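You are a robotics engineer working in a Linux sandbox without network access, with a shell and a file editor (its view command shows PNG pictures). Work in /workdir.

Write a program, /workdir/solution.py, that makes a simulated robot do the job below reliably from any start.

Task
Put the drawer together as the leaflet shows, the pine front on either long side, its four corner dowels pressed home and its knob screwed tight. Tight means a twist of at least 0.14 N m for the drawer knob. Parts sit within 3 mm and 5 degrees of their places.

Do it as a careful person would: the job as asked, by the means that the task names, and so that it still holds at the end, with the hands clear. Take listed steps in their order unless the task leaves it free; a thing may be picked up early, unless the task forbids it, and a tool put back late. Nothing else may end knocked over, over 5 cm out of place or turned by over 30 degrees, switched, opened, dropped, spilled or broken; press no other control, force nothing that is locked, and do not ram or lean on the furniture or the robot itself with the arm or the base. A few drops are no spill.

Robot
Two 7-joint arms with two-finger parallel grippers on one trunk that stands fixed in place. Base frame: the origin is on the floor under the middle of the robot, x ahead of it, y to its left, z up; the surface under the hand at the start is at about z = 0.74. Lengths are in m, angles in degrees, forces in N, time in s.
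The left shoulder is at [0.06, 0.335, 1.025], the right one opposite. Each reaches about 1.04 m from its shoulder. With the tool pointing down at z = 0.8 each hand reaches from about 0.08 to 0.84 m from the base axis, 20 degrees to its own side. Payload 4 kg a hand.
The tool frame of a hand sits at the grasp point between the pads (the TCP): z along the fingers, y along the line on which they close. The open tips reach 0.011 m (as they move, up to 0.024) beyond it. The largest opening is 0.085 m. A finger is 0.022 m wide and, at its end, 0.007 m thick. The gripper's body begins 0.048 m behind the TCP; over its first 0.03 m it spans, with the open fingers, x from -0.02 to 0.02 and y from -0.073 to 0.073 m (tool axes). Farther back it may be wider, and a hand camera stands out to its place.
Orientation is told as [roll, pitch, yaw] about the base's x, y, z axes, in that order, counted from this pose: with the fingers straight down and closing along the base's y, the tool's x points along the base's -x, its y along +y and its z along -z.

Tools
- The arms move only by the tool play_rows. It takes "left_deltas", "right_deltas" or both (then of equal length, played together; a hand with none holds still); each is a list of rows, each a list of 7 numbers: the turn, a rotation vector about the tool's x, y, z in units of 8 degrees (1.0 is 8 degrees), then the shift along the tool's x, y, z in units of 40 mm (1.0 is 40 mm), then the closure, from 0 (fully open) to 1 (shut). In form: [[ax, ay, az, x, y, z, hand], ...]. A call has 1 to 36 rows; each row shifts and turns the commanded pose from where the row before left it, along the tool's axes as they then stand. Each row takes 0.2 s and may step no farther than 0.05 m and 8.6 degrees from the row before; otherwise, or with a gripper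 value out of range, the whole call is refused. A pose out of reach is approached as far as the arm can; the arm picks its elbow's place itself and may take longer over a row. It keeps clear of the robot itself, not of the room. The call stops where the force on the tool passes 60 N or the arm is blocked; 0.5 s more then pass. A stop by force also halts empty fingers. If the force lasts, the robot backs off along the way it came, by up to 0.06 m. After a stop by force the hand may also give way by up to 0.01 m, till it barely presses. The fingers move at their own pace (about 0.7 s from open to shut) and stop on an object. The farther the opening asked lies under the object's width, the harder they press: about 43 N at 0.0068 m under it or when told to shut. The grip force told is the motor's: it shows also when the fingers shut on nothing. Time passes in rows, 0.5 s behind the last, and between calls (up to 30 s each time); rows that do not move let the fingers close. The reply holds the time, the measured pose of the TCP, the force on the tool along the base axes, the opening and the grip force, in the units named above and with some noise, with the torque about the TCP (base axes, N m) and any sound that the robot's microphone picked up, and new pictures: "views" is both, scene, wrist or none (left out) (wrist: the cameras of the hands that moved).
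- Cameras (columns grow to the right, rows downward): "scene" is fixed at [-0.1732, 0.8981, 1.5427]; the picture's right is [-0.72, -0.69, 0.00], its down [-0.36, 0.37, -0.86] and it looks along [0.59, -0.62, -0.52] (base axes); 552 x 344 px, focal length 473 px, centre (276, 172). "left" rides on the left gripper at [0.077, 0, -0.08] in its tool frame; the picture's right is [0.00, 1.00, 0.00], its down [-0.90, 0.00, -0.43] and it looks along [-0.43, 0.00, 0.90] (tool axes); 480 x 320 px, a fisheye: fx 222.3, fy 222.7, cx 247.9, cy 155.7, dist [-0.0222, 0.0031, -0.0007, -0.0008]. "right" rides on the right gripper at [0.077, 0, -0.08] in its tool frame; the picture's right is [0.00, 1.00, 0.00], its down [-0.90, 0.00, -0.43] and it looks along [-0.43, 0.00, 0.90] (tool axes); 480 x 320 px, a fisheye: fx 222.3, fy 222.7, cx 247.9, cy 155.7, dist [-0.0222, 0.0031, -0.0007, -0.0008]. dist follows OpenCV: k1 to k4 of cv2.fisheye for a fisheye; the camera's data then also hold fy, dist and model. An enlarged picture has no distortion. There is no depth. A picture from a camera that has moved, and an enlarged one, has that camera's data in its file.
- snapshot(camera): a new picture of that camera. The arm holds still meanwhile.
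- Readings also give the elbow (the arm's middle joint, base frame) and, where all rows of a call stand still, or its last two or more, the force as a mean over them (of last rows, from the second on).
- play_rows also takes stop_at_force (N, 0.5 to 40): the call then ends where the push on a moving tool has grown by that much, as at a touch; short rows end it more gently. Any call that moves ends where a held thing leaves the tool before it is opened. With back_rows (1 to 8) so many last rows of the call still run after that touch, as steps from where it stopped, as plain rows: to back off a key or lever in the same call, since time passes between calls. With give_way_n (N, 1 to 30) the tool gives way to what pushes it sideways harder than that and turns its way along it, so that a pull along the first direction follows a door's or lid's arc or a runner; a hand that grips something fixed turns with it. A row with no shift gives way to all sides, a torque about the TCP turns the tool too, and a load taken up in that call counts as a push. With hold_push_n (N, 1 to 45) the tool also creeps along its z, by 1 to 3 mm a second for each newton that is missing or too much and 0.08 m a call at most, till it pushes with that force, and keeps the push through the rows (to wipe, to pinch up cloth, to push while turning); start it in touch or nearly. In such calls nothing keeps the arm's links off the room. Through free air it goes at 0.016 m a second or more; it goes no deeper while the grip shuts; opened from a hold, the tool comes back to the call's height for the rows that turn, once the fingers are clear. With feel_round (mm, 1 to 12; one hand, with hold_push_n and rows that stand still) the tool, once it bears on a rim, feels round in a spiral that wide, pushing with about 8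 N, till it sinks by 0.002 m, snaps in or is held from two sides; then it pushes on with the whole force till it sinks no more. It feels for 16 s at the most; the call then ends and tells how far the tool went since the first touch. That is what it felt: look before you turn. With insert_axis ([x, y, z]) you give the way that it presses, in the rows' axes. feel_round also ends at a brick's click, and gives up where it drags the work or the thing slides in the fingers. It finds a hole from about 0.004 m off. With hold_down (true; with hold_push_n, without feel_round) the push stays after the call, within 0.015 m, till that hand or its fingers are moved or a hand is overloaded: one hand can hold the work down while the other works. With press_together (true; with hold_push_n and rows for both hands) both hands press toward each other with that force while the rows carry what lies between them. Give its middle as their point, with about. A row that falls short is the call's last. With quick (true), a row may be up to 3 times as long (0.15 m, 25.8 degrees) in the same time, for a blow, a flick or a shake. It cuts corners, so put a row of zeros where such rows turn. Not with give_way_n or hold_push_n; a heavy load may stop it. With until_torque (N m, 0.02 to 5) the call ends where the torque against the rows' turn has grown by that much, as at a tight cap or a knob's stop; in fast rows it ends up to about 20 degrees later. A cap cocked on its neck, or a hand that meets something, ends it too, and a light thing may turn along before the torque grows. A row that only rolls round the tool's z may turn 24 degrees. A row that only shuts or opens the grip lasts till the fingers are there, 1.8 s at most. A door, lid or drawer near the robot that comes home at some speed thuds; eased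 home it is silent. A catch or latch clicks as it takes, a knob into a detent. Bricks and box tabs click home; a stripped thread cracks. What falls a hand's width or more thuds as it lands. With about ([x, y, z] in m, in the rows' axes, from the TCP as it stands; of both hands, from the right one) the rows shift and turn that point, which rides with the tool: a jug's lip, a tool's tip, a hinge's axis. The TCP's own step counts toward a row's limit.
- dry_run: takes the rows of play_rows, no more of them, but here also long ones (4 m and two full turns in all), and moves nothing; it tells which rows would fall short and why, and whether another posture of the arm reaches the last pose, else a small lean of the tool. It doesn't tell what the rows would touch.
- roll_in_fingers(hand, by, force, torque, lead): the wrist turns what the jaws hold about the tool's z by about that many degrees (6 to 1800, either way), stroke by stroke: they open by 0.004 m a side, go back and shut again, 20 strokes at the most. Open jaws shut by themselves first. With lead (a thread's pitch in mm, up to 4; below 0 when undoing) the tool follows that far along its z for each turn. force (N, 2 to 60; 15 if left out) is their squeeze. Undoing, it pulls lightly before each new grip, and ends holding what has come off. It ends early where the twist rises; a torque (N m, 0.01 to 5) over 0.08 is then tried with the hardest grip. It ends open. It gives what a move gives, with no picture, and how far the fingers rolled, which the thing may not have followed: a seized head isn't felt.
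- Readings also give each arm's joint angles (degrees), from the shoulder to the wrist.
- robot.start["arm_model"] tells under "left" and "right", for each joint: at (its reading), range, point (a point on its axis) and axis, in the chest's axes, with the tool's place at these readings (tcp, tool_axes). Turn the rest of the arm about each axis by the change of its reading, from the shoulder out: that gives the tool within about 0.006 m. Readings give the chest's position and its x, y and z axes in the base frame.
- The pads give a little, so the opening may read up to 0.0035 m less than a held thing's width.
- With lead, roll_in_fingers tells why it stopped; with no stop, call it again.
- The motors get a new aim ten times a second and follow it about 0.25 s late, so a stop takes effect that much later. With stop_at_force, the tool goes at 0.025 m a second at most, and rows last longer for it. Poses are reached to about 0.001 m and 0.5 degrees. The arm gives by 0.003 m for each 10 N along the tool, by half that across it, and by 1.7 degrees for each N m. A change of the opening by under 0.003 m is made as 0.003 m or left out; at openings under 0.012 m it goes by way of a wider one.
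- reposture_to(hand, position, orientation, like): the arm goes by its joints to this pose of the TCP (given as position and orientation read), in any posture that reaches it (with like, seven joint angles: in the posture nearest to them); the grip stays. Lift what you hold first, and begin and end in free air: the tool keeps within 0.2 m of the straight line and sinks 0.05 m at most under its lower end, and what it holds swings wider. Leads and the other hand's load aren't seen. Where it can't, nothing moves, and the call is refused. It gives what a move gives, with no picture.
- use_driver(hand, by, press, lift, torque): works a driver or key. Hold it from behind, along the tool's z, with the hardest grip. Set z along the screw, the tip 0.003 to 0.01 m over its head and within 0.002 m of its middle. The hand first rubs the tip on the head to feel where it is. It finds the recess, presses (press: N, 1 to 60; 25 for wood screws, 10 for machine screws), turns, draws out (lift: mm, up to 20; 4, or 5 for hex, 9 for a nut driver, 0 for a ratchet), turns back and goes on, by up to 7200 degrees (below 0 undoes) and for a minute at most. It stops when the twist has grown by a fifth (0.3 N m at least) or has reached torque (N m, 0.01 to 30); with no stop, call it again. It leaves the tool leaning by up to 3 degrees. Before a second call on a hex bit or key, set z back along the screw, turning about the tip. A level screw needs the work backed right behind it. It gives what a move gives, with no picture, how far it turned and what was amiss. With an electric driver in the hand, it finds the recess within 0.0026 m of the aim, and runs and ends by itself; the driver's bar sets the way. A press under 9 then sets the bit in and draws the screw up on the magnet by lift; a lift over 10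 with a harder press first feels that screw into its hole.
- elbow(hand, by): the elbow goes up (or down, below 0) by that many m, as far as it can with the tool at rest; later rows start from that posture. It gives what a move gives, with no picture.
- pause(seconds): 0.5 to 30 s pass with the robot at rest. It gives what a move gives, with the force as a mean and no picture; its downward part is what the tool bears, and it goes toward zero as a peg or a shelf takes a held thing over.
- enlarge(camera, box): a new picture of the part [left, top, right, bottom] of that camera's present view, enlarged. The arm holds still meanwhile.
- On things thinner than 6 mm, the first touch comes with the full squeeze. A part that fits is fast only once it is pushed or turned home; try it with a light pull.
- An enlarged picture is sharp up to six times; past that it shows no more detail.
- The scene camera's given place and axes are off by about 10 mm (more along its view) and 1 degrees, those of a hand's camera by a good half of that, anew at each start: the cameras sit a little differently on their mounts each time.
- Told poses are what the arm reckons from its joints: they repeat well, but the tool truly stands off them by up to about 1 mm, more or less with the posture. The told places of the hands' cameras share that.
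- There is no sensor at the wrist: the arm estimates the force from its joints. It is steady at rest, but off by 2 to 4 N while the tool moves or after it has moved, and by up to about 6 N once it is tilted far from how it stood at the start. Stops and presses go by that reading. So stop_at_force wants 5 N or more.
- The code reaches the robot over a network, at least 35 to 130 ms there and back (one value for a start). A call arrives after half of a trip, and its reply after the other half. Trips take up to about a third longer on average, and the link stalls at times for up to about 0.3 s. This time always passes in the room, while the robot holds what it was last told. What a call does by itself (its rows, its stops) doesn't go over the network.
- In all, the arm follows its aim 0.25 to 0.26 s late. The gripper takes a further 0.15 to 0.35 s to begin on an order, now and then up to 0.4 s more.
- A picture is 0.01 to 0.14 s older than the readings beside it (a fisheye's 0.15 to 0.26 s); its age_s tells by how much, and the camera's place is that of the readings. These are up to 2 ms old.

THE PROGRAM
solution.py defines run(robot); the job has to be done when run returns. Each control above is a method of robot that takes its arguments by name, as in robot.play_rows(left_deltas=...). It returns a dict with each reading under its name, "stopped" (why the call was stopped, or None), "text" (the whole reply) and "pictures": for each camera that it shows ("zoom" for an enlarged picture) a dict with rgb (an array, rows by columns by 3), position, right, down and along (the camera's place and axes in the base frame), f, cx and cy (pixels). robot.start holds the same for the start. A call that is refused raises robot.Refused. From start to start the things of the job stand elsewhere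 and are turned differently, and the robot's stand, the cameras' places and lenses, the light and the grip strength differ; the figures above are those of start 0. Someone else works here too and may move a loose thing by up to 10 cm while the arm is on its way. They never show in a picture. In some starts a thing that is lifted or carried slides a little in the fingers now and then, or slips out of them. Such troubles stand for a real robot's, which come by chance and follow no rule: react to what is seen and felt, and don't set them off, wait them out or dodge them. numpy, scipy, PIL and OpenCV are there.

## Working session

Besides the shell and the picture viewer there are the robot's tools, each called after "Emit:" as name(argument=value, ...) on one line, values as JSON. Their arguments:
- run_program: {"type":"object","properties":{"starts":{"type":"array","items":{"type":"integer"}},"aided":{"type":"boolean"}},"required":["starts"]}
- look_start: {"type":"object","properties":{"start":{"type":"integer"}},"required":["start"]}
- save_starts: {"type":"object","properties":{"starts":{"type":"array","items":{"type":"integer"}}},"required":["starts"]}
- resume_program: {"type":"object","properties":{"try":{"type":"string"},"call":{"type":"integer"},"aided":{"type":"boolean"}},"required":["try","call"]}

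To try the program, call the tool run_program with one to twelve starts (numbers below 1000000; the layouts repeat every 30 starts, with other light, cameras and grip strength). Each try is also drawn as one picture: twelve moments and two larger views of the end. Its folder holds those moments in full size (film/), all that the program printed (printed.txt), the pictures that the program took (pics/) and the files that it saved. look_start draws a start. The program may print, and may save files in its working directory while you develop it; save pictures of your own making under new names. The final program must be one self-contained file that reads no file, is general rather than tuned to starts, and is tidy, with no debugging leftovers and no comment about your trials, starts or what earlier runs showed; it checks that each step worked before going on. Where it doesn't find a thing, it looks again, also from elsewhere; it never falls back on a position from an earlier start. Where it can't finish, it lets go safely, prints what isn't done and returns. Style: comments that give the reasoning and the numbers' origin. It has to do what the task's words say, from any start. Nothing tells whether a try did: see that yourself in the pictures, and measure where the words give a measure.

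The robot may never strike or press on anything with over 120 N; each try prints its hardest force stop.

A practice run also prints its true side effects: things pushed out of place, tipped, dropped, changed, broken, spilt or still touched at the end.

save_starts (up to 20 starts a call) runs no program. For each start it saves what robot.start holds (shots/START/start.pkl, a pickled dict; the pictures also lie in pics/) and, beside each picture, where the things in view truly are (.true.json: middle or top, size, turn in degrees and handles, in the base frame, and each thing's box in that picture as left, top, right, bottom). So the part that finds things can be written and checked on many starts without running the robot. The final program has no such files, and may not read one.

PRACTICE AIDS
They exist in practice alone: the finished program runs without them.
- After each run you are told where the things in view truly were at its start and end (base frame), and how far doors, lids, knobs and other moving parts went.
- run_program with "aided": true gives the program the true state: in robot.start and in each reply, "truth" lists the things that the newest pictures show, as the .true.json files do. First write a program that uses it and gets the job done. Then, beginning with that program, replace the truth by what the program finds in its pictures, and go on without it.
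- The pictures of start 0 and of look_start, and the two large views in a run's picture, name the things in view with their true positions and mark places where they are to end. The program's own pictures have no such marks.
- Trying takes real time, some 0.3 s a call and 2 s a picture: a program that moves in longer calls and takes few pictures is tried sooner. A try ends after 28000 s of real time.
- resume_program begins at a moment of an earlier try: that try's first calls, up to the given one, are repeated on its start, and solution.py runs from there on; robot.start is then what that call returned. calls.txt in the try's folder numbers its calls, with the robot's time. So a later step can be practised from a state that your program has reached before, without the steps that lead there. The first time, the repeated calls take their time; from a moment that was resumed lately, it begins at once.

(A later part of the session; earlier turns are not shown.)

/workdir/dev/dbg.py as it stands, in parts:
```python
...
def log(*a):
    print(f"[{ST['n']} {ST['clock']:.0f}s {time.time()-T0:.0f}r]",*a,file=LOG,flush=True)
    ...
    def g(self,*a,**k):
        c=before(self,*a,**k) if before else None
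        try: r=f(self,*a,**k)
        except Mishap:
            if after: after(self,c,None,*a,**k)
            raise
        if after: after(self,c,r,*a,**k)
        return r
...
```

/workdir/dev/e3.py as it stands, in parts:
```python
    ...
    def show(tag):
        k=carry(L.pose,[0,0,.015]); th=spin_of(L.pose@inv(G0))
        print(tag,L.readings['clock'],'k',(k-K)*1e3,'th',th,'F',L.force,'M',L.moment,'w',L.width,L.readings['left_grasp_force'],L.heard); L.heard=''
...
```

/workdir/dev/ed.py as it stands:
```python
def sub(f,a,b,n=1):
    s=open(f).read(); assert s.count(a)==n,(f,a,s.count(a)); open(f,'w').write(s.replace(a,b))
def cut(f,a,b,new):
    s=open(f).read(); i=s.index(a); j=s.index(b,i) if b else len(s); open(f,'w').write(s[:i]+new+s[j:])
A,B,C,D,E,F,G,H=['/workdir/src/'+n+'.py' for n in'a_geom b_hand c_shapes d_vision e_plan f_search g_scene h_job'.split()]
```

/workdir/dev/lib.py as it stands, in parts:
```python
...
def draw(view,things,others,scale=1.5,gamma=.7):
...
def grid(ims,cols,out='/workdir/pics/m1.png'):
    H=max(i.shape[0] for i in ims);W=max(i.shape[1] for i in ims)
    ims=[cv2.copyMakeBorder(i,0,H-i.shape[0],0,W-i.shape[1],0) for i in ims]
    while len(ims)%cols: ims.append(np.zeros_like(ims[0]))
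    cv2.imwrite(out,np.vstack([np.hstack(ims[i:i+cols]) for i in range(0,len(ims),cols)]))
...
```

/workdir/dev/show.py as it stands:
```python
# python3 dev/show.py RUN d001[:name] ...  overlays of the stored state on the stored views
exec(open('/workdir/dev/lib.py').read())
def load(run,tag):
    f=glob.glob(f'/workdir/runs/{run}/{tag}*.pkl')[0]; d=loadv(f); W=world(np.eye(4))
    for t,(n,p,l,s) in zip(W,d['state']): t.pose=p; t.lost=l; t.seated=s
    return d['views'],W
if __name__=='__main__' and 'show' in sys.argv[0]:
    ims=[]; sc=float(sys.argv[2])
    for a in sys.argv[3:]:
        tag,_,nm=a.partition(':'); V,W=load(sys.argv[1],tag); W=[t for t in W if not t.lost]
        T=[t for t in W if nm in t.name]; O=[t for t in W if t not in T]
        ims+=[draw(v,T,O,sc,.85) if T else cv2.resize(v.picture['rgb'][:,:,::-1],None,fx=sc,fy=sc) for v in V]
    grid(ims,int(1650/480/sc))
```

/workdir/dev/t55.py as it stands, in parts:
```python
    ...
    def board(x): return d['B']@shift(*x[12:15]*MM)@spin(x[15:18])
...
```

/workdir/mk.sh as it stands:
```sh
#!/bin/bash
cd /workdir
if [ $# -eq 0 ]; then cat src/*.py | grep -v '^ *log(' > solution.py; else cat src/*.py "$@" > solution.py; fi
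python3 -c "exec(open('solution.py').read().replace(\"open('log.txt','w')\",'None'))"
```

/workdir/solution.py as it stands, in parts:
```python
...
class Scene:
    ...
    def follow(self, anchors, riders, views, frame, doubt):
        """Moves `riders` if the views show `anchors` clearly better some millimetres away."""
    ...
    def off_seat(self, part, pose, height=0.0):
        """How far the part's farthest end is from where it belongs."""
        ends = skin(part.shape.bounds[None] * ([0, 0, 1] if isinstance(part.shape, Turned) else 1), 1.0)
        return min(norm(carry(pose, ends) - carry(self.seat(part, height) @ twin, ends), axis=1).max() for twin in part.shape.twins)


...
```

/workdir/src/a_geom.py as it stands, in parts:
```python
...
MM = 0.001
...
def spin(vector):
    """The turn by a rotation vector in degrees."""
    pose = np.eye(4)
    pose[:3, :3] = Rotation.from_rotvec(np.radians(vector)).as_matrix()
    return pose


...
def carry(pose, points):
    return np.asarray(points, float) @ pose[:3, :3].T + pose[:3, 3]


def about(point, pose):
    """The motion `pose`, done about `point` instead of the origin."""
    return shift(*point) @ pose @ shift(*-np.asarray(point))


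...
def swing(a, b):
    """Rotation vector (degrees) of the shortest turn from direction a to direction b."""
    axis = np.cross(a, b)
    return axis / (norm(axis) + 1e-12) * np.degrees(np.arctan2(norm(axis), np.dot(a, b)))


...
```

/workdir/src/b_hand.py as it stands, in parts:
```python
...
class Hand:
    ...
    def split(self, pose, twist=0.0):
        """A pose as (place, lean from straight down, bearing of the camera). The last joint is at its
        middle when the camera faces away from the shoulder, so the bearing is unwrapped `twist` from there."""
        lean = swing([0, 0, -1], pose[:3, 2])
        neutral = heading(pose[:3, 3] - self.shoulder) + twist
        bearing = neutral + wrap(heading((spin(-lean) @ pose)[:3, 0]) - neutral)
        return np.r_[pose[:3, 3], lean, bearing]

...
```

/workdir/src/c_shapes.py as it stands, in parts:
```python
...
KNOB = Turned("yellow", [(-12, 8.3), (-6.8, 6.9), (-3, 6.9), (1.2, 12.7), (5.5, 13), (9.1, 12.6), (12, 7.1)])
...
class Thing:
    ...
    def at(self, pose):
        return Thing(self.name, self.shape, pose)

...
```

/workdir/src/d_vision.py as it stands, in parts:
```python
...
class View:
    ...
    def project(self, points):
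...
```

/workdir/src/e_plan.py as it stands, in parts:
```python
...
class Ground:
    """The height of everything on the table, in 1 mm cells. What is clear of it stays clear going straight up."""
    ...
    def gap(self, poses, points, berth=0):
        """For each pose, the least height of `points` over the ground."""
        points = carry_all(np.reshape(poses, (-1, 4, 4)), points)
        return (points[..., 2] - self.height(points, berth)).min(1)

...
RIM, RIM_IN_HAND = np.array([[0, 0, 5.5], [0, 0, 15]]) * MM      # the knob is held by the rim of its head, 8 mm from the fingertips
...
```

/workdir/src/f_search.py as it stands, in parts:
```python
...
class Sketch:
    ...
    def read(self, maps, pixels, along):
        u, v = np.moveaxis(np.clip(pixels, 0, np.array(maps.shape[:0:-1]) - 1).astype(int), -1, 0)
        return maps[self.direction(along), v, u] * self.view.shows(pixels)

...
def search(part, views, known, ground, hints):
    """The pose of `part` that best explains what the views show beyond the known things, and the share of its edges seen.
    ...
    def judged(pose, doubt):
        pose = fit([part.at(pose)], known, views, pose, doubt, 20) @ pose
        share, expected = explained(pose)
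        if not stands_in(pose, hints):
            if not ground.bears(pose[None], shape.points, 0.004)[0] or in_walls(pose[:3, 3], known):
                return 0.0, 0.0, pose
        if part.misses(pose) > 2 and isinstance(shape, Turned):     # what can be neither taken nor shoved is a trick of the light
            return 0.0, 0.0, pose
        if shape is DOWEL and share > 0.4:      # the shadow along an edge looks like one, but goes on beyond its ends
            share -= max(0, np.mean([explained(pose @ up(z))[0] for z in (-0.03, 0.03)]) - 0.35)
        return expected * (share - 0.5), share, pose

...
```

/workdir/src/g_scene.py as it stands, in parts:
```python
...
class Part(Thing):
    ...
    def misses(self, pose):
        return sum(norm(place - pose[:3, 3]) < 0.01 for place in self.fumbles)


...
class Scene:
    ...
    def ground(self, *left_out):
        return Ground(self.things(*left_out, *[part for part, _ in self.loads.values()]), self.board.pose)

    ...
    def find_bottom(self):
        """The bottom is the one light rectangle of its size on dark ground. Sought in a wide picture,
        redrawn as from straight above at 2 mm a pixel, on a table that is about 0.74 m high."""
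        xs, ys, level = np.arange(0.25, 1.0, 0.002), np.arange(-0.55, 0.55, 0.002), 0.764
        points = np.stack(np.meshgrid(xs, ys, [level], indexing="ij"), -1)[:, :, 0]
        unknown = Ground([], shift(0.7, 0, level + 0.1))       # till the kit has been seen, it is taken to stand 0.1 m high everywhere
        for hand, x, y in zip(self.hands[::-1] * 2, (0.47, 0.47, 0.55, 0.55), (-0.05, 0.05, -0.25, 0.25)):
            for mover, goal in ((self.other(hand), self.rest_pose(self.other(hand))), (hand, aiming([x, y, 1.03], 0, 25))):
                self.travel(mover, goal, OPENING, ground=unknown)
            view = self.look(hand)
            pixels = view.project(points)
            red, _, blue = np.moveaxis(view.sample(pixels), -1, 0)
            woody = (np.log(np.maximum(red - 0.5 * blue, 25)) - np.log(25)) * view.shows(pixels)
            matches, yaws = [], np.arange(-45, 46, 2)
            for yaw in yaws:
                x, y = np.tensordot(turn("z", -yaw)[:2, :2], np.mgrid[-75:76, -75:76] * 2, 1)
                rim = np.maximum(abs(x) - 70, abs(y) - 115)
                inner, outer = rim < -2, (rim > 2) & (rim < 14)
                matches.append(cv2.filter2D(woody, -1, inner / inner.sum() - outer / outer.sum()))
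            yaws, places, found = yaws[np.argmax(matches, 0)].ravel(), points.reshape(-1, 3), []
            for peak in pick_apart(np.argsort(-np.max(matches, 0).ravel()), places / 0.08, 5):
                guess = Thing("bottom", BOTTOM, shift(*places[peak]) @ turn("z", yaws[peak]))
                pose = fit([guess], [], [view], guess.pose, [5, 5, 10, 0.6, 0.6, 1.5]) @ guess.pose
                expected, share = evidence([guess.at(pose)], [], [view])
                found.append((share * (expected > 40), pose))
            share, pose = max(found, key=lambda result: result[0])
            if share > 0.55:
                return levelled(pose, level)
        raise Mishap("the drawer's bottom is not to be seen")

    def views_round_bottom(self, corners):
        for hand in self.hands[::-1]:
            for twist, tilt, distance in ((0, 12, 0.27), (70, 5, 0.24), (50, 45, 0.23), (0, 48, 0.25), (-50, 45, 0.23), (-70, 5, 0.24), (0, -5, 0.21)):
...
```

View /workdir/pics/m1.png

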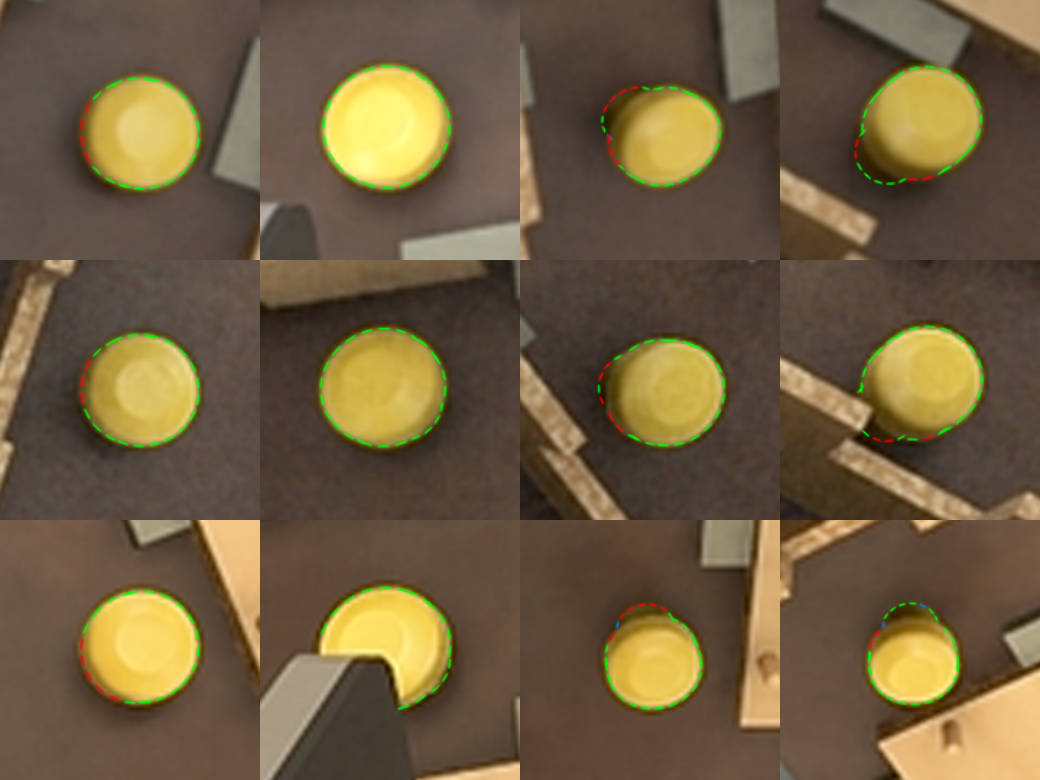

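```bash
cd /workdir && cat > /tmp/e5.py <<'EOF'
exec(open('/workdir/dev/ed.py').read())
sub(F,'''key=lambda result: result[0])
    return pose, share * (score > 3 or share < 0.6)''','''key=lambda result: result[0])
    if shape is KNOB and abs(pose[2, 2]) > 0.8:     # from above, its head hides its tilt; but only a knob that leans on something stands askew
        righting = spin(swing(pose[:3, 2], [0, 0, np.sign(pose[2, 2])]))
        upright = judged(about(carry(pose, RIM), righting) @ pose, [3, 3, 3, 0.01, 0.01, 0.01])
        if upright[1] > share - 0.07:
            score, share, pose = upright
    return pose, share * (score > 3 or share < 0.6)''')
EOF
python3 /tmp/e5.py && cat > dev/t65.py <<'EOF'
exec(open('/workdir/dev/show.py').read().split("if __name__")[0])
import re
jobs=[(f.split('/')[3],l) for f in sorted(glob.glob('/workdir/runs/04*/log.txt')) for l in open(f) if 'seek knob' in l and 'NOT' not in l]
for run,l in jobs[int(sys.argv[1])::2]:
    tag=l.split()[-1][:4]
    try: V,W=load(run,tag)
    except Exception as e: continue
    k=W[-1]; O=[t for t in W if not t.lost]; g=Ground(O,W[0].pose)
    p,s=search(k,V,O,g,[]); old=np.array(re.search(r"\('\[(.*?)\]",l).group(1).split(),float); z=np.array(re.search(r"z\[(.*?)\]",l).group(1).split(),float)
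    print(f"{run[4:]}:{tag} d{norm(p[:3,3]*1e3-old):.0f} tilt {np.degrees(np.arccos(z[2]/norm(z))):.0f}>{np.degrees(np.arccos(min(p[2,2],1))):.0f} s{s:.2f};",end=' ',flush=True)
EOF
(python3 dev/t65.py 0 > /tmp/o1 2>&1 & python3 dev/t65.py 1 > /tmp/o2 2>&1; wait; cat /tmp/o1 /tmp/o2 | sed 's/start//g' | cut -c1-2500)
```

```text
55:d001 d1 tilt 3>0 s0.86; 55:d072 d16 tilt 88>65 s0.00; 55:d123 d6 tilt 86>0 s0.00; 55:d243 d0 tilt 86>86 s0.80; 57:d054 d1 tilt 179>180 s0.85; 57:d056 d8 tilt 178>0 s0.83; 57:d058 d7 tilt 179>0 s0.82; 57:d060 d7 tilt 179>7 s0.82; 57:d062 d1 tilt 179>180 s0.80; 57:d064 d7 tilt 179>0 s0.81; 57:d066 d7 tilt 179>0 s0.82; 62:d159 d0 tilt 69>69 s0.93; 62:d161 d1 tilt 179>180 s0.80; 62:d166 d0 tilt 66>66 s0.95; 62:d170 d1 tilt 66>66 s0.94; 62:d174 d0 tilt 67>66 s0.94; 62:d178 d0 tilt 66>67 s0.94; 62:d182 d0 tilt 66>66 s0.94; 62:d186 d0 tilt 66>66 s0.94; 66:d082 d1 tilt 6>0 s0.81; 96:d126 d1 tilt 2>0 s0.77; 96:d189 d0 tilt 92>89 s0.90; 96:d230 d1 tilt 90>92 s0.91; 96:d236 d1 tilt 111>112 s0.70; 96:d253 d0 tilt 68>68 s0.94; 154:d001 d1 tilt 1>0 s0.88; 157:d057 d0 tilt 68>67 s0.91; 166:d002 d1 tilt 4>0 s0.91; 185:d002 d0 tilt 1>0 s0.90; 191:d054 d0 tilt 1>0 s0.83; 200:d042 d0 tilt 1>0 s0.90; 181:d002 d1 tilt 3>0 s0.81; 206:d001 d0 tilt 3>0 s0.93; 211:d002 d1 tilt 9>0 s0.87; 235:d001 d2 tilt 24>0 s0.85; 235:d055 d1 tilt 1>0 s0.90; 55:d062 d1 tilt 91>91 s0.73; 55:d118 d1 tilt 29>31 s0.69; 55:d134 d26 tilt 91>38 s0.58; 57:d053 d0 tilt 69>70 s0.81; 57:d055 d7 tilt 179>0 s0.81; 57:d057 d7 tilt 179>0 s0.81; 57:d059 d8 tilt 178>0 s0.82; 57:d061 d7 tilt 179>0 s0.82; 57:d063 d7 tilt 179>6 s0.84; 57:d065 d1 tilt 179>180 s0.82; 62:d131 d1 tilt 69>69 s0.92; 62:d160 d0 tilt 69>70 s0.89; 62:d164 d0 tilt 66>64 s0.88; 62:d168 d0 tilt 66>66 s0.94; 62:d172 d0 tilt 66>66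 s0.93; 62:d176 d0 tilt 66>66 s0.94; 62:d180 d0 tilt 66>66 s0.94; 62:d184 d1 tilt 66>66 s0.94; 66:d081 d1 tilt 69>70 s0.94; 66:d083 d1 tilt 66>67 s0.87; 96:d171 d1 tilt 69>72 s0.90; 96:d207 d0 tilt 91>90 s0.92; 96:d234 d1 tilt 114>111 s0.70; 96:d250 d1 tilt 110>113 s0.71; 132:d001 d1 tilt 3>0 s0.89; 157:d002 d3 tilt 23>0 s0.83; 158:d001 d1 tilt 1>0 s0.91; 178:d051 d1 tilt 1>0 s0.83; 189:d001 d0 tilt 2>0 s0.90; 199:d002 d1 tilt 4>0 s0.93; 202:d002 d1 tilt 3>0 s0.90; 204:d049 d0 tilt 1>0 s0.90; 209:d001 d1 tilt 1>0 s0.88; 226:d002 d0 tilt 1>0 s0.90; 235:d053 d1 tilt 3>0 s0.86; 
```

```bash
cd /workdir && grep -E "seek knob|RECOVER knob|SHOVE|grasp" runs/041_start57/log.txt | tail -32 | head -9 | cut -c1-140; cat > dev/t66.py <<'EOF'
exec(open('/workdir/dev/show.py').read().split("if __name__")[0])
ims=[]
for run,tag in (('041_start57','d054'),('041_start57','d056')):
    V,W=load(run,tag); k=W[-1]; O=[t for t in W if not t.lost]; g=Ground(O,W[0].pose)
    q,s=search(k,V,O,g,[]); print(run,len(V),q[:3,3]*1e3,q[:3,2],round(s,2),g.gap(q,KNOB.points)*1e3,g.table)
    for v in V:
        c=v.project(q[:3,3]).astype(int)*3; im=draw(v,[k.at(q)],O,3,.8); im=cv2.copyMakeBorder(im,90,90,90,90,0)
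        c=np.clip(c,0,1440); ims.append(cv2.resize(im[c[1]:c[1]+180,c[0]:c[0]+180],(260,260)))
grid(ims,4)
EOF
python3 dev/t66.py
```

```text
[429 769s 758r]   grasp 6.1 [ 2.  -0.9  0.1]
[461 824s 864r]   grasp 6.1 [-0.7 -1.4  1.1]
[489 864s 913r]   grasp 36.8 [-0.6  0.4  0.9]
[517 919s 965r]   grasp 25.5 [-1.2  1.6  1. ]
[520 926s 973r] RECOVER knob Mishap('the left hand was stopped: stopped in row 5 (left hand): the held thing left the tool; the commanded po
[531 955s 1009r]   seek knob ('[654.4 144.6 767.2] x[ 32  19 -93] z[56 75 35]', [56.53, 0.8]) d053_seek
[539 984s 1035r] RECOVER knob Mishap('the knob had to be moved for a better grip')
[550 1005s 1063r]   seek knob ('[679.8 164.9 768.7] x[-100    0   -1] z[   1    0 -100]', [46.34, 0.83]) d054_seek
[555 1028s 1084r] RECOVER knob Mishap('the knob had to be moved for a better grip')
041_start57 4 [679.47 164.99 769.28] [ 0. -0. -1.] 0.85 [1.81] 0.7406527871179817
041_start57 4 [647.83 181.45 761.52] [-0.  0.  1.] 0.83 [-5.95] 0.7406527871179817
```

View /workdir/pics/m1.png

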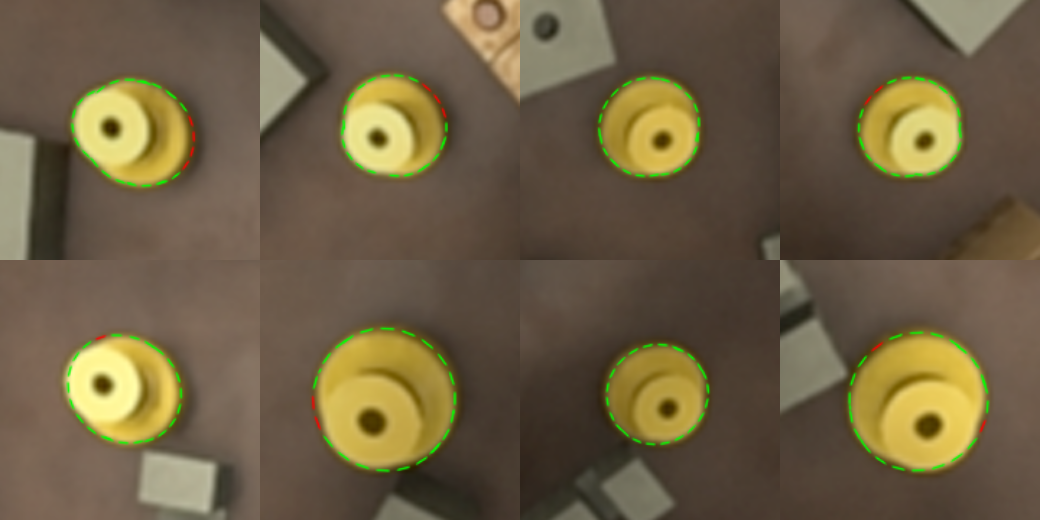

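```bash
cd /workdir && cat > /tmp/e6.py <<'EOF'
exec(open('/workdir/dev/ed.py').read())
sub(F,'''                return 0.0, 0.0, pose
        if part.misses(pose) > 2''','''                return 0.0, 0.0, pose
            if shape is KNOB:       # one that stands on its head has the outline of an upright one that is 7 mm deep in the ground
                share -= np.interp(-ground.gap(pose, shape.points, 3)[0], [2 * MM, 6 * MM], [0, 0.12])
        if part.misses(pose) > 2''')
EOF
python3 /tmp/e6.py; cp /tmp/o1 /tmp/p1; cp /tmp/o2 /tmp/p2; (python3 dev/t65.py 0 > /tmp/o1 2>&1 & python3 dev/t65.py 1 > /tmp/o2 2>&1; wait); diff <(cat /tmp/p1 /tmp/p2 | tr ';' '\n') <(cat /tmp/o1 /tmp/o2 | tr ';' '\n') | grep '^>' | sed 's/> *start//' | tr '\n' ';'
```

```text
57:d056 d0 tilt 178>180 s0.81;57:d058 d1 tilt 179>180 s0.80;57:d060 d1 tilt 179>180 s0.80;57:d064 d1 tilt 179>180 s0.80;57:d066 d1 tilt 179>180 s0.80;96:d253 d0 tilt 68>68 s0.82;55:d062 d1 tilt 91>91 s0.61;55:d118 d1 tilt 29>31 s0.57;55:d134 d25 tilt 91>50 s0.56;57:d055 d0 tilt 179>180 s0.80;57:d057 d1 tilt 179>180 s0.81;57:d059 d0 tilt 178>180 s0.80;57:d061 d0 tilt 179>180 s0.80;57:d063 d1 tilt 179>180 s0.82;
```

```bash
cd /workdir && ./mk.sh && grep -n "log(" solution.py; wc solution.py; awk 'length>160 {print FILENAME": "FNR": "length}' solution.py; grep -n "open(\|np.save\|imwrite\|pickle\|truth" solution.py
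```

```text
1016:        logs = np.log(cv2.GaussianBlur(view.image, None, 0.8) + 25)
1147:    red, green, blue = np.moveaxis(np.log(cv2.GaussianBlur(view.image, None, 1.5) + 12), -1, 0)
1424:            woody = (np.log(np.maximum(red - 0.5 * blue, 25)) - np.log(25)) * view.shows(pixels)
1626:                logs = np.log(view.sample(pixels[:, None])[:, 0] + 12).mean(1)
  2137  15210 120054 solution.py
solution.py: 559: 174
solution.py: 1576: 165
solution.py: 1917: 164
935:def strokes_into_open(part, rest, hands):
1728:        strokes = list(strokes_into_open(part, rest, self.hands))
1729:        strokes += [(cost + 3, stroke) for cost, stroke in strokes_into_open(part, self.ground(part, knob), self.hands)]
```

```bash
cd /workdir && sed -n '559p;1576p;1917p' solution.py; echo; sed -n 1,80p solution.py
```

```text
        weight = np.where(marks, 1.0, weight) * (own & (abs(behind) < 4 * slack)).any(0) * ((behind > -slack) | own & (behind > -4 * slack)).all(0) * (behind > -slack).any(0)
        self.follow([self.racks], [self.board, self.racks] + [part for part in self.parts if not part.seated], views, self.board.pose, [2, 2, 0.01, 0.01, 0.01, 0.6])
        return -2.5 * MM < height < part.entry - 2 * MM and self.off_seat(part, part.pose, height) < (3 * MM if isinstance(part.shape, Turned) else 3 * MM + height)

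"""Puts the drawer together in the leaflet's order: sides, back, front, dowels, dividers, trough, knob.

The parts are known as solid shapes and are located by laying their edges on the pictures of the hands' cameras.
For each part, a grip is planned that has room both where it lies and at its seat. Over the seat both cameras
measure how it lies in the fingers; then it is lowered by touch, let go, measured again and pressed if it stands proud.
A step that fails raises Mishap; the robot then frees its hands, looks where things are now, and plans anew.
"""
import itertools
from collections import namedtuple
from contextlib import suppress
from copy import copy
from functools import cached_property, lru_cache

import cv2
import numpy as np
from numpy.linalg import inv, norm
from scipy.ndimage import gaussian_filter1d
from scipy.optimize import least_squares
from scipy.spatial.transform import Rotation

MM = 0.001


class Mishap(Exception):
    """A step did not go as planned; the robot looks again and tries anew."""


# ---------------------------------------------------------------- poses (4 x 4 matrices, metres)

def shift(x=0.0, y=0.0, z=0.0):
    pose = np.eye(4)
    pose[:3, 3] = x, y, z
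    return pose


def spin(vector):
    """The turn by a rotation vector in degrees."""
    pose = np.eye(4)
    pose[:3, :3] = Rotation.from_rotvec(np.radians(vector)).as_matrix()
    return pose


def turn(axis, degrees):
    return spin(np.eye(3)["xyz".index(axis)] * degrees)


def motion(vector):
    """A pose from a shift and a rotation vector, six numbers in all."""
    return shift(*vector[:3]) @ spin(vector[3:])


def spin_of(pose):
    return np.degrees(Rotation.from_matrix(pose[:3, :3]).as_rotvec())


def up(height):
    return shift(z=height)


def carry(pose, points):
    return np.asarray(points, float) @ pose[:3, :3].T + pose[:3, 3]


def about(point, pose):
    """The motion `pose`, done about `point` instead of the origin."""
    return shift(*point) @ pose @ shift(*-np.asarray(point))


def unit(vectors):
    return vectors / (norm(vectors, axis=-1, keepdims=True) + 1e-12)


def swing(a, b):
    """Rotation vector (degrees) of the shortest turn from direction a to direction b."""
    axis = np.cross(a, b)
    return axis / (norm(axis) + 1e-12) * np.degrees(np.arctan2(norm(axis), np.dot(a, b)))


def heading(vector):
    return np.degrees(np.arctan2(vector[1], vector[0]))
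```

```bash
cd /workdir && sed -n '550,562p;1570,1579p;1910,1919p' solution.py; cat dev/ed.py; cat mk.sh
```

```text
        depth, who, facing = cast(scene, view.eye, unit(np.r_[points - aside, points + aside] - view.eye))
        depth, who, facing = depth.reshape(2, -1), who.reshape(2, -1), facing.reshape(2, -1, 3)
        stuff = np.array([thing.shape.stuff for thing in scene] + ["table"])[who]
        distance = norm(points - view.eye, axis=1)
        behind = depth - distance
        slack = 0.3 * MM + 3 * norm(aside, axis=1)
        own = who == (np.cumsum(~round_ones) - 1)[owner]
        flush = (stuff[0] == stuff[1]) & ((facing[0] * facing[1]).sum(1) ** 2 > 0.97)
        weight = np.where(stuff[0] != stuff[1], 1.0, np.where(flush, np.where(abs(np.subtract(*np.minimum(behind, 1))) > 4 * slack, 0.25, 0.001), 0.6))
        weight = np.where(marks, 1.0, weight) * (own & (abs(behind) < 4 * slack)).any(0) * ((behind > -slack) | own & (behind > -4 * slack)).all(0) * (behind > -slack).any(0)
        weight = np.where(round_ones[owner], 1.0 * (behind > -slack).all(0), weight)
        weight *= ~((who >= 0) & ~facing.any(2)).any(0) | round_ones[owner] & (behind > 0).all(0)
        weight *= np.minimum(norm(ends[:, 1] - ends[:, 0], axis=1) / (6 * MM), 1) ** 0.5 * np.minimum(norm(along, axis=1) / 6, 1)
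    def survey(self, centre, radius=0.15):
        """Looks at a region from four sides: seeks the lost parts there, and makes sure that the others are where they were."""
        views = self.views_round(centre, radius)
        if len(views) < 2:
            return
        # The board can slide on the table. The drawer can slide between its stops, or ride up on one.
        self.follow([self.racks], [self.board, self.racks] + [part for part in self.parts if not part.seated], views, self.board.pose, [2, 2, 0.01, 0.01, 0.01, 0.6])
        self.follow_drawer(views, self.bottom.pose, [2, 2, 2, 0.9, 1.2, 0.6])
        views = self.register(views, [thing for thing in self.things(self.board) if isinstance(thing.shape, Blocks)], 0.6)
        near = [part for part in self.parts if not part.lost and not self.fixed(part) and norm((part.middle - centre)[:2]) < radius]
        del self.loads[hand]
        hand.jaws(width)
        self.check(hand, hand.go(shift(*0.035 * way_in(hand.aim)) @ hand.aim, step=0.012, rest=2))

    def entered(self, part):
        """Whether the part is on its way into its seat, so that pushing (or turning) alone can bring it home."""
        height = self.height(part)
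        return -2.5 * MM < height < part.entry - 2 * MM and self.off_seat(part, part.pose, height) < (3 * MM if isinstance(part.shape, Turned) else 3 * MM + height)

    def inspect(self, part):
def sub(f,a,b,n=1):
    s=open(f).read(); assert s.count(a)==n,(f,a,s.count(a)); open(f,'w').write(s.replace(a,b))
def cut(f,a,b,new):
    s=open(f).read(); i=s.index(a); j=s.index(b,i) if b else len(s); open(f,'w').write(s[:i]+new+s[j:])
A,B,C,D,E,F,G,H=['/workdir/src/'+n+'.py' for n in'a_geom b_hand c_shapes d_vision e_plan f_search g_scene h_job'.split()]
#!/bin/bash
cd /workdir
if [ $# -eq 0 ]; then cat src/*.py | grep -v '^ *log(' > solution.py; else cat src/*.py "$@" > solution.py; fi
python3 -c "exec(open('solution.py').read().replace(\"open('log.txt','w')\",'None'))"
```

```bash
cd /workdir && cp -r src src_bak_049 && python3 - <<'E'
exec(open('dev/ed.py').read())
import glob
def anyf(a,b):
    fs=[f for f in glob.glob('src/*.py') if a in open(f).read()]
    assert len(fs)==1,(a,fs)
    sub(fs[0],a,b)
anyf("""        weight = np.where(marks, 1.0, weight) * (own & (abs(behind) < 4 * slack)).any(0) * ((behind > -slack) | own & (behind > -4 * slack)).all(0) * (behind > -slack).any(0)
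""","""        weight = np.where(marks, 1.0, weight) * (own & (abs(behind) < 4 * slack)).any(0)
        weight *= ((behind > -slack) | own & (behind > -4 * slack)).all(0) & (behind > -slack).any(0)
""")
anyf("""        self.follow([self.racks], [self.board, self.racks] + [part for part in self.parts if not part.seated], views, self.board.pose, [2, 2, 0.01, 0.01, 0.01, 0.6])
""","""        on_board = [self.board, self.racks] + [part for part in self.parts if not part.seated]
        self.follow([self.racks], on_board, views, self.board.pose, [2, 2, 0.01, 0.01, 0.01, 0.6])
""")
anyf("""        return -2.5 * MM < height < part.entry - 2 * MM and self.off_seat(part, part.pose, height) < (3 * MM if isinstance(part.shape, Turned) else 3 * MM + height)
""","""        leeway = 3 * MM if isinstance(part.shape, Turned) else 3 * MM + height
        return -2.5 * MM < height < part.entry - 2 * MM and self.off_seat(part, part.pose, height) < leeway
""")
E
./mk.sh; awk 'length>160 {print FILENAME": "FNR": "length}' solution.py; grep -n "on_board" solution.py; grep -nE "^\s*log\(" solution.py; python3 -m pyflakes solution.py 2>&1 | head; grep -n "print(" solution.py
```

```text
1577:        on_board = [self.board, self.racks] + [part for part in self.parts if not part.seated]
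1578:        self.follow([self.racks], on_board, views, self.board.pose, [2, 2, 0.01, 0.01, 0.01, 0.6])
python3.13: No module named pyflakes
2121:                print(f"Trying again: {mishap}.")
2126:                    print(f"While looking again: {further}.")
2138:        print(f"Stopped: {mishap}.")
2140:    print("Not done: " + ", ".join(missing) + "." if missing else "The drawer is assembled.")
```

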